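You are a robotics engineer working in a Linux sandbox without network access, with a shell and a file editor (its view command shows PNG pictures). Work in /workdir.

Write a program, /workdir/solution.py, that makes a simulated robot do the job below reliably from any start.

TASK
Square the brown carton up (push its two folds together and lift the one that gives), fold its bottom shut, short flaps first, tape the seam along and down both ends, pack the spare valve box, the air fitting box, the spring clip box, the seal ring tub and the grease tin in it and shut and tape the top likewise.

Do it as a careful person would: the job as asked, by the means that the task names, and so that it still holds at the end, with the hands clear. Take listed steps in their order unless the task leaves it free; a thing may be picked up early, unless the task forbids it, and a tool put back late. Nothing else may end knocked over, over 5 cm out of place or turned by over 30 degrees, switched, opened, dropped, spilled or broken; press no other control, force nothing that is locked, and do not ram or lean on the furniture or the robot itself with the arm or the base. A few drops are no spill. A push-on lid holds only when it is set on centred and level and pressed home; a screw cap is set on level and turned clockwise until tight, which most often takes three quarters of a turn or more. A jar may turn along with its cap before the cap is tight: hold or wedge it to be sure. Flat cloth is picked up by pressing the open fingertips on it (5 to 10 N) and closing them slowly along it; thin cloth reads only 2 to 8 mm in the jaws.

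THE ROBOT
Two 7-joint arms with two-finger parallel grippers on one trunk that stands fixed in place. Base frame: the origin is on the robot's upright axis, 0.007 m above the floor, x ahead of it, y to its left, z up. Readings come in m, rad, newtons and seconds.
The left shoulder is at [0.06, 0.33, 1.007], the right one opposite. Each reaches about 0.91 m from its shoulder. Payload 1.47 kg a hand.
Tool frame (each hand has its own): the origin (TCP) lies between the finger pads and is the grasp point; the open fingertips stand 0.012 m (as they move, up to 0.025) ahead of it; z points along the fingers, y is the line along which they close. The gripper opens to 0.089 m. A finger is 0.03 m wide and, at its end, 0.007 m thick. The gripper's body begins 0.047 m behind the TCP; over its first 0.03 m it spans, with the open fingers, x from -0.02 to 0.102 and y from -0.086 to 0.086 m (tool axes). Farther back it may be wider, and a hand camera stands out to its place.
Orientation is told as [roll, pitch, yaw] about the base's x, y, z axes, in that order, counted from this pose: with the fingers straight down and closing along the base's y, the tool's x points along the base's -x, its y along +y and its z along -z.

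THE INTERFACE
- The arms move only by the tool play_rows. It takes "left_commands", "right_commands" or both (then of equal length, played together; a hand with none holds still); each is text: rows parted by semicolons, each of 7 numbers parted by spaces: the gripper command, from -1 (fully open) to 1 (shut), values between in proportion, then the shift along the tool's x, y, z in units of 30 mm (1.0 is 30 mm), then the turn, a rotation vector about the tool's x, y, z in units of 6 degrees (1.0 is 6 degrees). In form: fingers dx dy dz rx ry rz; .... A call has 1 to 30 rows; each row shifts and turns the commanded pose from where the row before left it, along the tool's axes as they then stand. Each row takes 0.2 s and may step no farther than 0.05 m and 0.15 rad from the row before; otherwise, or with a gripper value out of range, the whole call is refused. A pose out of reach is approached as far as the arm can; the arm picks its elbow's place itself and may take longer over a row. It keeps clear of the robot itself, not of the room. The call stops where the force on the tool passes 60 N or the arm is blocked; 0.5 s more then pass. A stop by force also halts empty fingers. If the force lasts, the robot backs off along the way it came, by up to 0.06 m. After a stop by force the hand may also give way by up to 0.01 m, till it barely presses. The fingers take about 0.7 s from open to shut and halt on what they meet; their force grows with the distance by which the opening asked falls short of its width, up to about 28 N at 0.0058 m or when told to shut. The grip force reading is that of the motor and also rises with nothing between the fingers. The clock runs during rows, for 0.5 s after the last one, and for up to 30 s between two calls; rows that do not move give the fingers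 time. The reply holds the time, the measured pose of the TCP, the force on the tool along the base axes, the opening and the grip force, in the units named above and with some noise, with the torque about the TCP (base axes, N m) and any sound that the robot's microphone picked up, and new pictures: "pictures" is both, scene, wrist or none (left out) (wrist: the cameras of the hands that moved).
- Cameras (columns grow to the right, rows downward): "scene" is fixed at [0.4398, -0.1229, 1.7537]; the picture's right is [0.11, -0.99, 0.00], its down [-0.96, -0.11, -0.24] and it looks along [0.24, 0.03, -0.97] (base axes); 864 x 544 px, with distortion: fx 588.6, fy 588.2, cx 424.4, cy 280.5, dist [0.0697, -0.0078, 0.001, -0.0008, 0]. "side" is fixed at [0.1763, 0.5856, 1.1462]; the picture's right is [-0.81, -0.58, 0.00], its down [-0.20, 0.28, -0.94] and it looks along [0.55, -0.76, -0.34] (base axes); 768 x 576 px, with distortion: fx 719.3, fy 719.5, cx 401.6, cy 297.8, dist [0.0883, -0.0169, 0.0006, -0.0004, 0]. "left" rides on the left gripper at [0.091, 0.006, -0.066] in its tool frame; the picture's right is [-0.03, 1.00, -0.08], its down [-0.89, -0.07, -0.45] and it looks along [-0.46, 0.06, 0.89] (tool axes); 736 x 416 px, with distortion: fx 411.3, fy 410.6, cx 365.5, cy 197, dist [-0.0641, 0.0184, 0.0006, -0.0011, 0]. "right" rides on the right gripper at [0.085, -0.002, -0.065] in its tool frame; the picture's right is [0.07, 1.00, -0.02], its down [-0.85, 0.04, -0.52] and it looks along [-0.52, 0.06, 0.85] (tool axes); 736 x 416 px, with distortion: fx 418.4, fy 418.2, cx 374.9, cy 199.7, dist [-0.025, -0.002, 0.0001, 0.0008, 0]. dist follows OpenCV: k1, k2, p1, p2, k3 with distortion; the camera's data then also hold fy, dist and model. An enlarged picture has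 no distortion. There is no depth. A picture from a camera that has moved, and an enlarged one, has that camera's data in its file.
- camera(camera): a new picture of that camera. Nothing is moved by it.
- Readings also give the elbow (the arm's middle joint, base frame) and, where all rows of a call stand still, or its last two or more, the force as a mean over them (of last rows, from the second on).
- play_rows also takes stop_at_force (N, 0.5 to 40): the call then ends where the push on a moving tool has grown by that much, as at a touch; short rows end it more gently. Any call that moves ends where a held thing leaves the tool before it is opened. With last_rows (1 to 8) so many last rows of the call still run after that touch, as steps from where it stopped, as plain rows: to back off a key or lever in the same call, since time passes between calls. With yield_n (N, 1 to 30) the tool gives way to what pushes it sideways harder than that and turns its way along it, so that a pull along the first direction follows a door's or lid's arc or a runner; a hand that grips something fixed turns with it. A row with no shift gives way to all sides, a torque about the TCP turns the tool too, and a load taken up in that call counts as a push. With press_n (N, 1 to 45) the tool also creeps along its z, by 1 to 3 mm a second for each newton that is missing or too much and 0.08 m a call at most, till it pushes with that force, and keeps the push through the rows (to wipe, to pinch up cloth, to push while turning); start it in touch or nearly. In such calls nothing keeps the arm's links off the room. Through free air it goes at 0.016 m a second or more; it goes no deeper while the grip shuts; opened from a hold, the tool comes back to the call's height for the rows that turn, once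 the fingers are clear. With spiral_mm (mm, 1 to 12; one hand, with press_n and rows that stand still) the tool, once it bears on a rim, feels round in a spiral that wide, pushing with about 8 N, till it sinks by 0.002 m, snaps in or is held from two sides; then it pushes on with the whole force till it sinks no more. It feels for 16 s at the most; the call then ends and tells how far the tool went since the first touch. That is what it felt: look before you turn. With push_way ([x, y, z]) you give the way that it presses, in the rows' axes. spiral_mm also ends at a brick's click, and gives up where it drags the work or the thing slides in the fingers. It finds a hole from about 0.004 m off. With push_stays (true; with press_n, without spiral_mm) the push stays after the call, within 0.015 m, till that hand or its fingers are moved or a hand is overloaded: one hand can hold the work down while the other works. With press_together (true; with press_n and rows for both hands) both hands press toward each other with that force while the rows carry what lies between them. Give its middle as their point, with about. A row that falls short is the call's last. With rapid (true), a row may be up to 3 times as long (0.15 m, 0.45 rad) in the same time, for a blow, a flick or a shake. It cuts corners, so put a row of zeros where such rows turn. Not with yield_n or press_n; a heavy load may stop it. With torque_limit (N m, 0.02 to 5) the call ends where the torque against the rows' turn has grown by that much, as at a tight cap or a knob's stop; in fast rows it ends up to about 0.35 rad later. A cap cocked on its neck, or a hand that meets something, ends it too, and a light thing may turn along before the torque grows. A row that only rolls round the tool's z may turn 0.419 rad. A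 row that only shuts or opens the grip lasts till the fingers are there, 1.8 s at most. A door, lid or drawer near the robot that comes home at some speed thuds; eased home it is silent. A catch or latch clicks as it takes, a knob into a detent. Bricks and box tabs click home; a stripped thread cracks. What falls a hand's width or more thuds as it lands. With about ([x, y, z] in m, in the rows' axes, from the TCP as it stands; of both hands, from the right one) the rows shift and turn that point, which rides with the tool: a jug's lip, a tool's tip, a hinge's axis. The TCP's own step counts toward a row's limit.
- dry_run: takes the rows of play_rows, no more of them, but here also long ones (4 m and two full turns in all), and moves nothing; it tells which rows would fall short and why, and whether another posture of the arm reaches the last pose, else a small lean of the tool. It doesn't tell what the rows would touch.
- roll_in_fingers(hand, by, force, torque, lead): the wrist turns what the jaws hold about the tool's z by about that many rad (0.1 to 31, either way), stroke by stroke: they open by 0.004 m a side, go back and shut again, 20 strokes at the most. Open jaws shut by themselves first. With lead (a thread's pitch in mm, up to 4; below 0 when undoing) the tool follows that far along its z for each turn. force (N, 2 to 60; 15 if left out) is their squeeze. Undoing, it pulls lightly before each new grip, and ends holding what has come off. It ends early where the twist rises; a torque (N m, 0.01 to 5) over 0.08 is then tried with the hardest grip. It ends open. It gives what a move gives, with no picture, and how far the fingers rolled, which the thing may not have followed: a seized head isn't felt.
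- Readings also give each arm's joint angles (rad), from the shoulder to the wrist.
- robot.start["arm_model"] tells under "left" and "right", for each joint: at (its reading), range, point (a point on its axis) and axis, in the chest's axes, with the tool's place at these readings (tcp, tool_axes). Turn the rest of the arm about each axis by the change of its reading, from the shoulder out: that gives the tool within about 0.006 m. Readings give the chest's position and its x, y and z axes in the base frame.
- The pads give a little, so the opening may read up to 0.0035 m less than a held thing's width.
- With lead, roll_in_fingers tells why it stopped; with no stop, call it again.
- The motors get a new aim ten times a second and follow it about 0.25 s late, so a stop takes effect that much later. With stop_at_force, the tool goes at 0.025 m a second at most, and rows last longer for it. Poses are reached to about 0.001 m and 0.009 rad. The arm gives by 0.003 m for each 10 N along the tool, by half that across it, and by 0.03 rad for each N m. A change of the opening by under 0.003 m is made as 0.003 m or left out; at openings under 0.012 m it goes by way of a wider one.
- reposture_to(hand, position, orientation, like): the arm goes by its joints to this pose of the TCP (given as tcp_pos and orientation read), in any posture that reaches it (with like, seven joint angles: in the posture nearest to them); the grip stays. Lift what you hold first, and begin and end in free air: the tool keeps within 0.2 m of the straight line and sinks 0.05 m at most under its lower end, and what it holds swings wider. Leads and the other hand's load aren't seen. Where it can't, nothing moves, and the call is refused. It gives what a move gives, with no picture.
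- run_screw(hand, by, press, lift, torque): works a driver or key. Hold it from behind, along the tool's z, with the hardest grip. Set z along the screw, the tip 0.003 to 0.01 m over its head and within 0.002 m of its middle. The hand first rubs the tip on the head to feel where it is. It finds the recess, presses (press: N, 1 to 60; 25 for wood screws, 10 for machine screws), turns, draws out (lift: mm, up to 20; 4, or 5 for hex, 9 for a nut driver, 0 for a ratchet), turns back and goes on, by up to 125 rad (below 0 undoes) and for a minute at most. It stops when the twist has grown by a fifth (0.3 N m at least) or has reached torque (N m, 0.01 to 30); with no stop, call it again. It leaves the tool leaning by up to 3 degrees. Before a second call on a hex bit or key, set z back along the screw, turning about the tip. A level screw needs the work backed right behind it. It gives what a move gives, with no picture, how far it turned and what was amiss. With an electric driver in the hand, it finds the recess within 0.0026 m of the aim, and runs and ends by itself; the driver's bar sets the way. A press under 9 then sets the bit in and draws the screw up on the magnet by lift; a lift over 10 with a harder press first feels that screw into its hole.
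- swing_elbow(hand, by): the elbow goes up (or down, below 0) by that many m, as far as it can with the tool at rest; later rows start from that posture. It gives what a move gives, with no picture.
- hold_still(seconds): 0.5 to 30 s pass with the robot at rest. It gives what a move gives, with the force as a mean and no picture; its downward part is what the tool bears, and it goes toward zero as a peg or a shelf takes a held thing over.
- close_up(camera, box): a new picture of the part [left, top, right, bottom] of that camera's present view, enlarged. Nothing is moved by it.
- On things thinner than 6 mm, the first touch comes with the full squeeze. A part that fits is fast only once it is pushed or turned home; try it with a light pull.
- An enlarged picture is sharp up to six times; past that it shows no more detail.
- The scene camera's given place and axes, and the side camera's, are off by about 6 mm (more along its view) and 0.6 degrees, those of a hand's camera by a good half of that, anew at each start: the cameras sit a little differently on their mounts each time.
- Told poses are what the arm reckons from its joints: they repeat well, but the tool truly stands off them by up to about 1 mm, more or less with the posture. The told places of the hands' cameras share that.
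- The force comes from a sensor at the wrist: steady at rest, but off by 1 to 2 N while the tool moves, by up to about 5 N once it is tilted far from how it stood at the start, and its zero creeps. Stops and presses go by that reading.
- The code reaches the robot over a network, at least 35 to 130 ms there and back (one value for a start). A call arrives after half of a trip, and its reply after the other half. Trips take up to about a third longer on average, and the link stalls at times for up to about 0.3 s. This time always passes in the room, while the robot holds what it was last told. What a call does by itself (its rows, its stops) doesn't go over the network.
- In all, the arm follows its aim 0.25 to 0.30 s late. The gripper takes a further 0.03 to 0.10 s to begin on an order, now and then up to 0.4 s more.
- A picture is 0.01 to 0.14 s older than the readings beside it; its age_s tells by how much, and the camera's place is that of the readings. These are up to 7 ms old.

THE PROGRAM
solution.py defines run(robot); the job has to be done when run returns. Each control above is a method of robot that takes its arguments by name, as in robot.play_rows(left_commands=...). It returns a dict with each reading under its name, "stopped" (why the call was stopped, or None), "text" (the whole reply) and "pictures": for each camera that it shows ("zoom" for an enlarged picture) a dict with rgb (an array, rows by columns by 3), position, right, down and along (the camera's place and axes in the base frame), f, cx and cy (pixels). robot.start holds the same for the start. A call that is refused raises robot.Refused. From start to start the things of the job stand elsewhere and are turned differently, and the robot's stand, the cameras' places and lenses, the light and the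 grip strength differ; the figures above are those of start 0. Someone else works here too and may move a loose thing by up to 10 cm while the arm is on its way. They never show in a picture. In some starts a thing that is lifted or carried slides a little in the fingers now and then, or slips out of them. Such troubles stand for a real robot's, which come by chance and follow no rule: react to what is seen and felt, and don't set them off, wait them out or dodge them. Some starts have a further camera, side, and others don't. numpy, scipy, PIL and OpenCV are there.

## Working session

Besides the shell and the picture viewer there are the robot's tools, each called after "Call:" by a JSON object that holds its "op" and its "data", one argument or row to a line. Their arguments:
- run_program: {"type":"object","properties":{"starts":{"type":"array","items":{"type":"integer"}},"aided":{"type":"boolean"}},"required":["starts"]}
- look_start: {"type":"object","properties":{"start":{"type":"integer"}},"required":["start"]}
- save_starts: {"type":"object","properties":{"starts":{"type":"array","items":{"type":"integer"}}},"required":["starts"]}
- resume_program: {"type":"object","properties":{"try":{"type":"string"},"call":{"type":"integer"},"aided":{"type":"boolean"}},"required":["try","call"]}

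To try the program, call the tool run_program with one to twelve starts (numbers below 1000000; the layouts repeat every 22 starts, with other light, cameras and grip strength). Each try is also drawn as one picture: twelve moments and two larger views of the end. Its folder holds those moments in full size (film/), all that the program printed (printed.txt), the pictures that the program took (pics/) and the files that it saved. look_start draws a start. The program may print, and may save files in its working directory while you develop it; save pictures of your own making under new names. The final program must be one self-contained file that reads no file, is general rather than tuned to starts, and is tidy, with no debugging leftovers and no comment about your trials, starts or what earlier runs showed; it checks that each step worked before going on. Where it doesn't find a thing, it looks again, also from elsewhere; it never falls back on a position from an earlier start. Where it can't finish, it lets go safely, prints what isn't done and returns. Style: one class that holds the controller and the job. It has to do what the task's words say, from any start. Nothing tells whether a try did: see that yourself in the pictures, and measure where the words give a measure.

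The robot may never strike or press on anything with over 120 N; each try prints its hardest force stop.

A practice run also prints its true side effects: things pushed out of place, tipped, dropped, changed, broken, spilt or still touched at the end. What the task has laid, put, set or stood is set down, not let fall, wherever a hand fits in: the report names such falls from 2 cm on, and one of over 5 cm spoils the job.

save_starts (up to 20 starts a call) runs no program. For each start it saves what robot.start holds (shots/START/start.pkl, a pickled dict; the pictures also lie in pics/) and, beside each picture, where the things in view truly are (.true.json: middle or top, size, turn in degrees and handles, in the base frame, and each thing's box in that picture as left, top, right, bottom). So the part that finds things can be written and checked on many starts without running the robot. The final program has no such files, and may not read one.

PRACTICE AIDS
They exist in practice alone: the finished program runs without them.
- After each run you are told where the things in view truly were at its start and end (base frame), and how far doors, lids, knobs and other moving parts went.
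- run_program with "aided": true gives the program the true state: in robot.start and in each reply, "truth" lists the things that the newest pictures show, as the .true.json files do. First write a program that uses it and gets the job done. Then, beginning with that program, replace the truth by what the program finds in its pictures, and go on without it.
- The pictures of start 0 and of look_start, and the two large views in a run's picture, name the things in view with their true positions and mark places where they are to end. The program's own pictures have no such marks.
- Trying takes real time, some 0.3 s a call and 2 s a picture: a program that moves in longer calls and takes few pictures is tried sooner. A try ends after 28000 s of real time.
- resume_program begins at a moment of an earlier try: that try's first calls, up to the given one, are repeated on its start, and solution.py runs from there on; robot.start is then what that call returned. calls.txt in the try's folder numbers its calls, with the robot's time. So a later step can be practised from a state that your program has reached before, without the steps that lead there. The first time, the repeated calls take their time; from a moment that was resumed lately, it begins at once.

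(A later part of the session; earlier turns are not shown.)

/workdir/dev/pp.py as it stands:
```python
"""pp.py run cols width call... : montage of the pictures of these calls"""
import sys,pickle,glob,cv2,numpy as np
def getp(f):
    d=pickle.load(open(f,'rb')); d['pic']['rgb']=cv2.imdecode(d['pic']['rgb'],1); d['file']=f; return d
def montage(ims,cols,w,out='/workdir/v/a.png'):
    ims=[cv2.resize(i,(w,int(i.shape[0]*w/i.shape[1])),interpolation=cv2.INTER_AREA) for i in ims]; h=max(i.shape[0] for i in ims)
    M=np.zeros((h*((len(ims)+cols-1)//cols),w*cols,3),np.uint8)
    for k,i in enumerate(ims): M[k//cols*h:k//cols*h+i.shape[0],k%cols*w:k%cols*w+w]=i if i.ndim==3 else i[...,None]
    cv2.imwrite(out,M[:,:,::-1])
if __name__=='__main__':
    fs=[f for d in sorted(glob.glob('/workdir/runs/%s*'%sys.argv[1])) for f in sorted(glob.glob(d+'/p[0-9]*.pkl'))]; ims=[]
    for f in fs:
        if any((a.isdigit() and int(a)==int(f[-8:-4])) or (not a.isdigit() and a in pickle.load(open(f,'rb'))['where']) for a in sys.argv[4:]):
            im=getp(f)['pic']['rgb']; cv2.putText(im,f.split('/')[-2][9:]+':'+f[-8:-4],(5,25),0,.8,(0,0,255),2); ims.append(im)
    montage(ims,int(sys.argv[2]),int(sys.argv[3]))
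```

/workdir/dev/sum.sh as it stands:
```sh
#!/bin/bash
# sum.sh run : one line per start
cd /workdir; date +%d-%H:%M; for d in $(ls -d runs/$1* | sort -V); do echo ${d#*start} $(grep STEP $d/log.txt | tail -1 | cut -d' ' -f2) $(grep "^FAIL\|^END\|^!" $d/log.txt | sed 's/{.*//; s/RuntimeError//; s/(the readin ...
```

Call:
{"op": "run_program", "data": {
  "starts": [5,8,13,14,17,11,20,7],
  "aided": true
}}

```text
start 5: the program ran to its end; ended at 783 s after 390 calls; force stops 0; side effects: none; picture: runs/046_start5/film.png
truly, at the start (base frame, m): brown carton middle [0.663, -0.175, 0.756], turned -91.0 degrees; spare valve box middle [0.772, 0.034, 0.773], turned -79.0 degrees; brown carton inside top [0.619, -0.174, 0.842], turned -91.0 degrees; air fitting box middle [0.633, 0.183, 0.771], turned 152.0 degrees; spring clip box middle [0.743, 0.247, 0.769], turned 14.0 degrees; seal ring tub middle [0.865, 0.065, 0.774], turned -72.0 degrees; grease tin middle [0.669, 0.041, 0.771], turned 139.0 degrees; brown carton front bottom flap middle [0.569, -0.173, 0.756], turned to 0.0 degrees (shut 90.0, open 0.0); brown carton left bottom flap middle [0.574, -0.138, 0.762], turned to 0.0 degrees (shut 90.0, open 0.0); brown carton back bottom flap middle [0.565, -0.343, 0.765], turned to 0.0 degrees (shut 90.0, open 0.0); brown carton left wall middle [0.664, -0.14, 0.762], turned to 2.0 degrees (shut 90.0, open 0.0); brown carton right bottom flap middle [0.568, -0.378, 0.759], turned to -0.0 degrees (shut 90.0, open 0.0); brown carton back wall middle [0.659, -0.345, 0.765], turned to 178.0 degrees (shut 90.0, open 0.0); brown carton right wall middle [0.658, -0.38, 0.759], turned to 2.0 degrees (shut 90.0, open 0.0); brown carton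 left top flap middle [0.754, -0.142, 0.762], turned to 0.0 degrees (shut 90.0, open 0.0); brown carton front top flap middle [0.757, -0.177, 0.756], turned to 0.0 degrees (shut 90.0, open 0.0)
truly, at the end (base frame, m): brown carton middle [0.705, 0.043, 0.806], turned -24.0 degrees; spare valve box middle [0.592, -0.07, 0.78], turned -24.0 degrees; brown carton inside top [0.669, -0.036, 0.762], turned -24.0 degrees; air fitting box middle [0.738, -0.033, 0.778], turned -172.0 degrees; spring clip box middle [0.711, -0.106, 0.776], turned 3.0 degrees; seal ring tub middle [0.661, -0.025, 0.78], turned -31.0 degrees; grease tin middle [0.606, 0.008, 0.778], turned 106.0 degrees; brown carton left top flap middle [0.6, -0.004, 0.853], turned to 90.0 degrees (shut 90.0, open 0.0); brown carton front top flap middle [0.687, 0.003, 0.857], turned to 90.3 degrees (shut 90.0, open 0.0)
truly, parts that move: brown carton front bottom flap turns from 90 (shut) to 0 (open) degrees: 0 at the start, -2.7 to 90.3 on the way, 90 at the end; brown carton left bottom flap turns from 90 (shut) to 0 (open) degrees: 0 at the start, 0 to 97 on the way, 89.7 at the end; brown carton back bottom flap turns from 90 (shut) to 0 (open) degrees: 0 at the start, 0 to 90.3 on the way, 90 at the end; brown carton left wall turns from 90 (shut) to 0 (open) degrees: 2 at the start, 2 to 109.2 on the way, 88.5 at the end; brown carton right bottom flap turns from 90 (shut) to 0 (open) degrees: -0 at the start, -0 to 96 on the way, 89.7 at the end; brown carton back wall turns from 90 (shut) to 0 (open) degrees: 178 at the start, 45 to 178 on the way, 91.5 at the end; brown carton right wall turns from 90 (shut) to 0 (open) degrees: 2 at the start, 2 to 135 on the way, 88.5 at the end; brown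 carton left top flap turns from 90 (shut) to 0 (open) degrees: 0 at the start, 0 to 96.6 on the way, 90 at the end

start 8: the program ran to its end; ended at 214 s after 127 calls; force stops 0; side effects: sp gun was pushed out of place; picture: runs/046_start8/film.png
truly, at the start (base frame, m): brown carton middle [0.677, -0.167, 0.768], turned -82.0 degrees; spare valve box middle [0.66, 0.074, 0.787], turned -39.0 degrees; brown carton inside top [0.633, -0.174, 0.855], turned -82.0 degrees; air fitting box middle [0.767, 0.262, 0.785], turned 75.0 degrees; spring clip box middle [0.629, 0.217, 0.783], turned 43.0 degrees; seal ring tub middle [0.82, 0.101, 0.786], turned 9.0 degrees; grease tin middle [0.565, -0.004, 0.783], turned -80.0 degrees; brown carton left bottom flap middle [0.583, -0.146, 0.775], turned to 0.0 degrees (shut 90.0, open 0.0); brown carton front bottom flap middle [0.585, -0.181, 0.768], turned to 0.0 degrees (shut 90.0, open 0.0)
truly, at the end (base frame, m): brown carton middle [0.677, -0.167, 0.768], turned -82.0 degrees; spare valve box middle [0.716, 0.156, 0.787], turned -15.0 degrees; brown carton inside top [0.633, -0.174, 0.855], turned -82.0 degrees; air fitting box middle [0.729, 0.263, 0.785], turned 85.0 degrees; spring clip box middle [0.629, 0.217, 0.783], turned 43.0 degrees; seal ring tub middle [0.82, 0.101, 0.786], turned 9.0 degrees; grease tin middle [0.671, 0.321, 0.783], turned -14.0 degrees; red tape gun middle [0.732, -0.59, 0.796], turned 76.0 degrees; brown carton right wall middle [0.707, -0.37, 0.771], turned to 2.0 degrees (shut 90.0, open 0.0); brown carton right bottom flap middle [0.618, -0.383, 0.771], turned to -0.0 degrees (shut 90.0, open 0.0); brown carton back wall middle [0.702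, -0.335, 0.778], turned to 178.0 degrees (shut 90.0, open 0.0); brown carton right top flap middle [0.796, -0.357, 0.771], turned to -0.0 degrees (shut 90.0, open 0.0); brown carton back bottom flap middle [0.609, -0.349, 0.778], turned to 0.0 degrees (shut 90.0, open 0.0); brown carton back top flap middle [0.795, -0.321, 0.778], turned to 0.0 degrees (shut 90.0, open 0.0); brown carton front bottom flap middle [0.585, -0.181, 0.768], turned to 0.0 degrees (shut 90.0, open 0.0); brown carton front top flap middle [0.77, -0.153, 0.768], turned to 0.0 degrees (shut 90.0, open 0.0)
truly, parts that move: brown carton left bottom flap turns from 90 (shut) to 0 (open) degrees: 0 at the start, 0 to 0 on the way, 0 at the end; brown carton front bottom flap turns from 90 (shut) to 0 (open) degrees: 0 at the start, 0 to 0 on the way, 0 at the end; brown carton left wall turns from 90 (shut) to 0 (open) degrees: 2 at the start, 2 to 2 on the way, 2 at the end; brown carton left top flap turns from 90 (shut) to 0 (open) degrees: 0 at the start, 0 to 0 on the way, 0 at the end; brown carton front top flap turns from 90 (shut) to 0 (open) degrees: 0 at the start, 0 to 0 on the way, 0 at the end; brown carton back bottom flap turns from 90 (shut) to 0 (open) degrees: 0 at the start, 0 to 0 on the way, 0 at the end; brown carton back wall turns from 90 (shut) to 0 (open) degrees: 178 at the start, 178 to 178 on the way, 178 at the end; brown carton right bottom flap turns from 90 (shut) to 0 (open) degrees: -0 at the start, -0 to -0 on the way, -0 at the end

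start 13: the program ran to its end; ended at 831 s after 433 calls; force stops 0; side effects: none; picture: runs/046_start13/film.png
truly, at the start (base frame, m): brown carton middle [0.645, -0.269, 0.762], turned -89.0 degrees; spare valve box middle [0.644, -0.073, 0.779], turned -14.0 degrees; brown carton inside top [0.6, -0.27, 0.849], turned -89.0 degrees; air fitting box middle [0.718, 0.164, 0.777], turned -171.0 degrees; spring clip box middle [0.594, 0.036, 0.775], turned -144.0 degrees; seal ring tub middle [0.539, -0.107, 0.781], turned -43.0 degrees; grease tin middle [0.712, 0.035, 0.777], turned 114.0 degrees; brown carton back bottom flap middle [0.555, -0.441, 0.772], turned to 0.0 degrees (shut 90.0, open 0.0); brown carton front bottom flap middle [0.551, -0.271, 0.762], turned to 0.0 degrees (shut 90.0, open 0.0); brown carton left bottom flap middle [0.554, -0.236, 0.769], turned to 0.0 degrees (shut 90.0, open 0.0); brown carton right bottom flap middle [0.56, -0.476, 0.765], turned to -0.0 degrees (shut 90.0, open 0.0); brown carton back wall middle [0.649, -0.439, 0.772], turned to 178.0 degrees (shut 90.0, open 0.0); brown carton left wall middle [0.644, -0.234, 0.769], turned to 2.0 degrees (shut 90.0, open 0.0); brown carton right wall middle [0.65, -0.474, 0.765], turned to 2.0 degrees (shut 90.0, open 0.0); brown carton back top flap middle [0.743, -0.436, 0.772], turned to 0.0 degrees (shut 90.0, open 0.0); brown carton front top flap middle [0.739, -0.266, 0.762], turned to 0.0 degrees (shut 90.0, open 0.0)
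truly, at the end (base frame, m): brown carton middle [0.659, -0.024, 0.813], turned -30.0 degrees; spare valve box middle [0.537, -0.126, 0.786], turned -30.0 degrees; brown carton inside top [0.615, -0.098, 0.768], turned -30.0 degrees; air fitting box middle [0.686, -0.103, 0.784], turned -177.0 degrees; spring clip box middle [0.645, -0.175, 0.782], turned -9.0 degrees; seal ring tub middle [0.609, -0.087, 0.784], turned 73.0 degrees; grease tin middle [0.557, -0.047, 0.784], turned 104.0 degrees
truly, parts that move: brown carton back bottom flap turns from 90 (shut) to 0 (open) degrees: 0 at the start, 0 to 90.3 on the way, 90 at the end; brown carton front bottom flap turns from 90 (shut) to 0 (open) degrees: 0 at the start, -2.2 to 90.3 on the way, 90 at the end; brown carton left bottom flap turns from 90 (shut) to 0 (open) degrees: 0 at the start, -0.2 to 104.5 on the way, 89.7 at the end; brown carton right bottom flap turns from 90 (shut) to 0 (open) degrees: -0 at the start, -0 to 96 on the way, 89.7 at the end; brown carton back wall turns from 90 (shut) to 0 (open) degrees: 178 at the start, 45 to 178 on the way, 90.5 at the end; brown carton left wall turns from 90 (shut) to 0 (open) degrees: 2 at the start, 2 to 110.8 on the way, 89.5 at the end; brown carton right wall turns from 90 (shut) to 0 (open) degrees: 2 at the start, 2 to 135 on the way, 89.5 at the end; brown carton back top flap turns from 90 (shut) to 0 (open) degrees: 0 at the start, -0.3 to 90.3 on the way, 90.2 at the end

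start 14: the program ran to its end; ended at 857 s after 437 calls; force stops 0; side effects: none; picture: runs/046_start14/film.png
truly, at the start (base frame, m): brown carton middle [0.617, -0.271, 0.76], turned -94.0 degrees; spare valve box middle [0.827, -0.103, 0.776], turned -111.0 degrees; brown carton inside top [0.572, -0.267, 0.846], turned -94.0 degrees; air fitting box middle [0.658, -0.043, 0.774], turned -81.0 degrees; spring clip box middle [0.836, 0.005, 0.772], turned -39.0 degrees; seal ring tub middle [0.527, -0.009, 0.779], turned 26.0 degrees; grease tin middle [0.591, 0.156, 0.773], turned 148.0 degrees; brown carton back bottom flap middle [0.51, -0.433, 0.769], turned to 0.0 degrees (shut 90.0, open 0.0); brown carton right bottom flap middle [0.511, -0.468, 0.763], turned to -0.0 degrees (shut 90.0, open 0.0); brown carton back wall middle [0.604, -0.44, 0.769], turned to 178.0 degrees (shut 90.0, open 0.0); brown carton front bottom flap middle [0.523, -0.264, 0.76], turned to 0.0 degrees (shut 90.0, open 0.0); brown carton left bottom flap middle [0.53, -0.229, 0.767], turned to 0.0 degrees (shut 90.0, open 0.0); brown carton back top flap middle [0.697, -0.448, 0.769], turned to 0.0 degrees (shut 90.0, open 0.0); brown carton left wall middle [0.62, -0.236, 0.767], turned to 2.0 degrees (shut 90.0, open 0.0); brown carton front top flap middle [0.71, -0.278, 0.76], turned to 0.0 degrees (shut 90.0, open 0.0); brown carton left top flap middle [0.709, -0.243, 0.767], turned to 0.0 degrees (shut 90.0, open 0.0)
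truly, at the end (base frame, m): brown carton middle [0.662, -0.023, 0.81], turned -30.0 degrees; spare valve box middle [0.538, -0.125, 0.783], turned -30.0 degrees; brown carton inside top [0.618, -0.098, 0.766], turned -30.0 degrees; air fitting box middle [0.688, -0.103, 0.781], turned 3.0 degrees; spring clip box middle [0.652, -0.174, 0.779], turned -2.0 degrees; seal ring tub middle [0.612, -0.086, 0.784], turned 77.0 degrees; grease tin middle [0.561, -0.045, 0.78], turned 105.0 degrees
truly, parts that move: brown carton back bottom flap turns from 90 (shut) to 0 (open) degrees: 0 at the start, -0.5 to 90.3 on the way, 90 at the end; brown carton right bottom flap turns from 90 (shut) to 0 (open) degrees: -0 at the start, -0 to 96 on the way, 89.7 at the end; brown carton back wall turns from 90 (shut) to 0 (open) degrees: 178 at the start, 45 to 178 on the way, 90.6 at the end; brown carton front bottom flap turns from 90 (shut) to 0 (open) degrees: 0 at the start, -0.6 to 90.3 on the way, 90 at the end; brown carton left bottom flap turns from 90 (shut) to 0 (open) degrees: 0 at the start, 0 to 98.8 on the way, 89.7 at the end; brown carton back top flap turns from 90 (shut) to 0 (open) degrees: 0 at the start, 0 to 90.3 on the way, 90.2 at the end; brown carton left wall turns from 90 (shut) to 0 (open) degrees: 2 at the start, 2 to 135 on the way, 89.4 at the end; brown carton front top flap turns from 90 (shut) to 0 (open) degrees: 0 at the start, -1 to 90.3 on the way, 90.3 at the end

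start 17: the program ran to its end; ended at 867 s after 436 calls; force stops 0; side effects: none; picture: runs/046_start17/film.png
truly, at the start (base frame, m): brown carton middle [0.634, -0.149, 0.754], turned -82.0 degrees; spare valve box middle [0.877, 0.168, 0.771], turned 166.0 degrees; brown carton inside top [0.59, -0.155, 0.841], turned -82.0 degrees; air fitting box middle [0.695, 0.201, 0.769], turned 160.0 degrees; spring clip box middle [0.766, 0.058, 0.767], turned -122.0 degrees; seal ring tub middle [0.581, 0.172, 0.773], turned -144.0 degrees; grease tin middle [0.591, 0.039, 0.768], turned 158.0 degrees; brown carton front bottom flap middle [0.541, -0.162, 0.754], turned to 0.0 degrees (shut 90.0, open 0.0); brown carton left bottom flap middle [0.54, -0.127, 0.761], turned to 0.0 degrees (shut 90.0, open 0.0); brown carton back bottom flap middle [0.564, -0.33, 0.764], turned to 0.0 degrees (shut 90.0, open 0.0); brown carton right bottom flap middle [0.572, -0.365, 0.757], turned to -0.0 degrees (shut 90.0, open 0.0); brown carton left wall middle [0.629, -0.115, 0.761], turned to 2.0 degrees (shut 90.0, open 0.0); brown carton back wall middle [0.657, -0.318, 0.764], turned to 178.0 degrees (shut 90.0, open 0.0); brown carton right wall middle [0.661, -0.353, 0.757], turned to 2.0 degrees (shut 90.0, open 0.0); brown carton left top flap middle [0.718, -0.103, 0.761], turned to 0.0 degrees (shut 90.0, open 0.0); brown carton front top flap middle [0.727, -0.137, 0.754], turned to 0.0 degrees (shut 90.0, open 0.0)
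truly, at the end (base frame, m): brown carton middle [0.708, 0.028, 0.804], turned -29.0 degrees; spare valve box middle [0.587, -0.075, 0.778], turned 151.0 degrees; brown carton inside top [0.665, -0.048, 0.76], turned -29.0 degrees; air fitting box middle [0.737, -0.05, 0.776], turned -175.0 degrees; spring clip box middle [0.709, -0.126, 0.774], turned -179.0 degrees; seal ring tub middle [0.659, -0.036, 0.776], turned -109.0 degrees; grease tin middle [0.607, 0.001, 0.775], turned 126.0 degrees; brown carton left top flap middle [0.598, -0.009, 0.851], turned to 90.0 degrees (shut 90.0, open 0.0)
truly, parts that move: brown carton front bottom flap turns from 90 (shut) to 0 (open) degrees: 0 at the start, -1.3 to 90.3 on the way, 90 at the end; brown carton left bottom flap turns from 90 (shut) to 0 (open) degrees: 0 at the start, 0 to 98.4 on the way, 89.7 at the end; brown carton back bottom flap turns from 90 (shut) to 0 (open) degrees: 0 at the start, 0 to 90.3 on the way, 90 at the end; brown carton right bottom flap turns from 90 (shut) to 0 (open) degrees: -0 at the start, -0 to 95.3 on the way, 89.7 at the end; brown carton left wall turns from 90 (shut) to 0 (open) degrees: 2 at the start, 2 to 102 on the way, 89 at the end; brown carton back wall turns from 90 (shut) to 0 (open) degrees: 178 at the start, 45.5 to 178 on the way, 91 at the end; brown carton right wall turns from 90 (shut) to 0 (open) degrees: 2 at the start, 2 to 134.5 on the way, 89 at the end; brown carton left top flap turns from 90 (shut) to 0 (open) degrees: 0 at the start, 0 to 95.1 on the way, 90 at the end

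start 11: the program ran to its end; ended at 878 s after 426 calls; force stops 0; side effects: none; picture: runs/046_start11/film.png
truly, at the start (base frame, m): brown carton middle [0.634, -0.319, 0.765], turned -95.0 degrees; spare valve box middle [0.686, -0.008, 0.783], turned 0.0 degrees; brown carton inside top [0.59, -0.315, 0.852], turned -95.0 degrees; air fitting box middle [0.696, 0.098, 0.781], turned 49.0 degrees; spring clip box middle [0.763, -0.106, 0.779], turned -114.0 degrees; seal ring tub middle [0.56, 0.04, 0.782], turned -151.0 degrees; grease tin middle [0.598, -0.127, 0.78], turned 39.0 degrees; brown carton front bottom flap middle [0.541, -0.311, 0.765], turned to 0.0 degrees (shut 90.0, open 0.0); brown carton left bottom flap middle [0.548, -0.276, 0.772], turned to 0.0 degrees (shut 90.0, open 0.0); brown carton back bottom flap middle [0.525, -0.48, 0.775], turned to 0.0 degrees (shut 90.0, open 0.0); brown carton left wall middle [0.637, -0.284, 0.772], turned to 2.0 degrees (shut 90.0, open 0.0); brown carton right bottom flap middle [0.525, -0.515, 0.768], turned to -0.0 degrees (shut 90.0, open 0.0); brown carton back wall middle [0.618, -0.489, 0.775], turned to 178.0 degrees (shut 90.0, open 0.0); brown carton right wall middle [0.615, -0.524, 0.768], turned to 2.0 degrees (shut 90.0, open 0.0); brown carton left top flap middle [0.727, -0.293, 0.772], turned to 0.0 degrees (shut 90.0, open 0.0); brown carton front top flap middle [0.728, -0.328, 0.765], turned to 0.0 degrees (shut 90.0, open 0.0)
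truly, at the end (base frame, m): brown carton middle [0.666, -0.013, 0.816], turned -30.0 degrees; spare valve box middle [0.544, -0.114, 0.79], turned -30.0 degrees; air fitting box middle [0.695, -0.09, 0.788], turned 4.0 degrees; spring clip box middle [0.658, -0.165, 0.786], turned -10.0 degrees; seal ring tub middle [0.618, -0.076, 0.786], turned -104.0 degrees; grease tin middle [0.567, -0.037, 0.787], turned 16.0 degrees
truly, parts that move: brown carton front bottom flap turns from 90 (shut) to 0 (open) degrees: 0 at the start, -0.4 to 90.3 on the way, 90 at the end; brown carton left bottom flap turns from 90 (shut) to 0 (open) degrees: 0 at the start, 0 to 100 on the way, 89.7 at the end; brown carton back bottom flap turns from 90 (shut) to 0 (open) degrees: 0 at the start, 0 to 90.3 on the way, 90 at the end; brown carton left wall turns from 90 (shut) to 0 (open) degrees: 2 at the start, 2 to 109.7 on the way, 89.5 at the end; brown carton right bottom flap turns from 90 (shut) to 0 (open) degrees: -0 at the start, -0 to 95.1 on the way, 89.7 at the end; brown carton back wall turns from 90 (shut) to 0 (open) degrees: 178 at the start, 45.6 to 178 on the way, 90.5 at the end; brown carton right wall turns from 90 (shut) to 0 (open) degrees: 2 at the start, 2 to 134.4 on the way, 89.5 at the end; brown carton left top flap turns from 90 (shut) to 0 (open) degrees: 0 at the start, 0 to 97 on the way, 90 at the end

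start 20: the program ran to its end; ended at 795 s after 404 calls; force stops 0; side effects: none; picture: runs/046_start20/film.png
truly, at the start (base frame, m): brown carton middle [0.661, -0.097, 0.752], turned -77.0 degrees; spare valve box middle [0.495, 0.186, 0.768], turned 83.0 degrees; brown carton inside top [0.618, -0.107, 0.839], turned -77.0 degrees; air fitting box middle [0.606, 0.253, 0.766], turned 95.0 degrees; spring clip box middle [0.829, 0.031, 0.764], turned -156.0 degrees; seal ring tub middle [0.801, 0.139, 0.771], turned 74.0 degrees; grease tin middle [0.59, 0.105, 0.767], turned 146.0 degrees; brown carton left bottom flap middle [0.565, -0.083, 0.759], turned to 0.0 degrees (shut 90.0, open 0.0); brown carton front bottom flap middle [0.57, -0.118, 0.752], turned to -0.0 degrees (shut 90.0, open 0.0); brown carton back bottom flap middle [0.609, -0.283, 0.762], turned to 0.0 degrees (shut 90.0, open 0.0); brown carton left wall middle [0.653, -0.062, 0.759], turned to 2.0 degrees (shut 90.0, open 0.0); brown carton right bottom flap middle [0.621, -0.317, 0.755], turned to -0.0 degrees (shut 90.0, open 0.0); brown carton back wall middle [0.7, -0.262, 0.762], turned to 178.0 degrees (shut 90.0, open 0.0); brown carton right wall middle [0.708, -0.296, 0.755], turned to 2.0 degrees (shut 90.0, open 0.0); brown carton left top flap middle [0.74, -0.042, 0.759], turned to 0.0 degrees (shut 90.0, open 0.0); brown carton front top flap middle [0.752, -0.075, 0.752], turned to -0.0 degrees (shut 90.0, open 0.0)
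truly, at the end (base frame, m): brown carton middle [0.673, -0.007, 0.802], turned -30.0 degrees; spare valve box middle [0.552, -0.111, 0.775], turned 150.0 degrees; brown carton inside top [0.63, -0.082, 0.758], turned -30.0 degrees; air fitting box middle [0.702, -0.086, 0.773], turned -176.0 degrees; spring clip box middle [0.67, -0.162, 0.771], turned 178.0 degrees; seal ring tub middle [0.624, -0.069, 0.774], turned 105.0 degrees; grease tin middle [0.574, -0.032, 0.774], turned 106.0 degrees
truly, parts that move: brown carton left bottom flap turns from 90 (shut) to 0 (open) degrees: 0 at the start, 0 to 98.6 on the way, 89.7 at the end; brown carton front bottom flap turns from 90 (shut) to 0 (open) degrees: -0 at the start, -0.2 to 90.3 on the way, 90 at the end; brown carton back bottom flap turns from 90 (shut) to 0 (open) degrees: 0 at the start, 0 to 90.3 on the way, 90 at the end; brown carton left wall turns from 90 (shut) to 0 (open) degrees: 2 at the start, 2 to 109.3 on the way, 89 at the end; brown carton right bottom flap turns from 90 (shut) to 0 (open) degrees: -0 at the start, -0 to 95.9 on the way, 89.7 at the end; brown carton back wall turns from 90 (shut) to 0 (open) degrees: 178 at the start, 45 to 178 on the way, 91 at the end; brown carton right wall turns from 90 (shut) to 0 (open) degrees: 2 at the start, 2 to 135 on the way, 89 at the end; brown carton left top flap turns from 90 (shut) to 0 (open) degrees: 0 at the start, 0 to 96.2 on the way, 90 at the end

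start 7: the program ran to its end; ended at 810 s after 410 calls; force stops 0; side effects: none; picture: runs/046_start7/film.png
truly, at the start (base frame, m): brown carton middle [0.712, -0.241, 0.765], turned -97.0 degrees; spare valve box middle [0.673, -0.025, 0.782], turned -178.0 degrees; brown carton inside top [0.668, -0.236, 0.852], turned -97.0 degrees; air fitting box middle [0.713, 0.207, 0.78], turned -108.0 degrees; spring clip box middle [0.542, 0.076, 0.778], turned 14.0 degrees; seal ring tub middle [0.535, -0.073, 0.784], turned -45.0 degrees; grease tin middle [0.806, 0.129, 0.78], turned -159.0 degrees; brown carton back bottom flap middle [0.598, -0.399, 0.775], turned to 0.0 degrees (shut 90.0, open 0.0); brown carton front bottom flap middle [0.619, -0.23, 0.765], turned to 0.0 degrees (shut 90.0, open 0.0); brown carton left bottom flap middle [0.627, -0.196, 0.772], turned to 0.0 degrees (shut 90.0, open 0.0); brown carton right bottom flap middle [0.598, -0.434, 0.768], turned to -0.0 degrees (shut 90.0, open 0.0); brown carton back wall middle [0.691, -0.41, 0.775], turned to 178.0 degrees (shut 90.0, open 0.0); brown carton left wall middle [0.716, -0.207, 0.772], turned to 2.0 degrees (shut 90.0, open 0.0); brown carton right wall middle [0.687, -0.445, 0.768], turned to 2.0 degrees (shut 90.0, open 0.0); brown carton back top flap middle [0.784, -0.421, 0.775], turned to 0.0 degrees (shut 90.0, open 0.0); brown carton front top flap middle [0.805, -0.253, 0.765], turned to 0.0 degrees (shut 90.0, open 0.0)
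truly, at the end (base frame, m): brown carton middle [0.665, -0.017, 0.816], turned -30.0 degrees; spare valve box middle [0.54, -0.117, 0.789], turned 150.0 degrees; brown carton inside top [0.621, -0.092, 0.771], turned -30.0 degrees; air fitting box middle [0.691, -0.097, 0.787], turned -177.0 degrees; spring clip box middle [0.572, 0.078, 0.778], turned 1.0 degrees; seal ring tub middle [0.614, -0.08, 0.787], turned -3.0 degrees; grease tin middle [0.565, -0.041, 0.787], turned 152.0 degrees
truly, parts that move: brown carton back bottom flap turns from 90 (shut) to 0 (open) degrees: 0 at the start, 0 to 90.3 on the way, 90 at the end; brown carton front bottom flap turns from 90 (shut) to 0 (open) degrees: 0 at the start, -1.4 to 90.3 on the way, 90 at the end; brown carton left bottom flap turns from 90 (shut) to 0 (open) degrees: 0 at the start, -0.1 to 99.9 on the way, 89.7 at the end; brown carton right bottom flap turns from 90 (shut) to 0 (open) degrees: -0 at the start, -0 to 95.5 on the way, 89.7 at the end; brown carton back wall turns from 90 (shut) to 0 (open) degrees: 178 at the start, 45 to 178 on the way, 90.8 at the end; brown carton left wall turns from 90 (shut) to 0 (open) degrees: 2 at the start, 2 to 109.8 on the way, 89.2 at the end; brown carton right wall turns from 90 (shut) to 0 (open) degrees: 2 at the start, 2 to 135 on the way, 89.2 at the end; brown carton back top flap turns from 90 (shut) to 0 (open) degrees: 0 at the start, 0 to 90.3 on the way, 90.2 at the end
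```

```bash
cd /workdir && dev/sum.sh 046
```

```text
04-15:31
5 10 END 390
7 10 END 410
8 2 FAIL 125 ('the carton does not stay square') ['square_up:661']
11 10 END 426
13 10 END 433
14 10 END 437
17 10 END 436
20 10 END 404
```

```bash
cd /workdir; python3 dev/pp.py 046_start13 4 490 overlook look_at_seam look_at_ends
```

```text
(no output)
```

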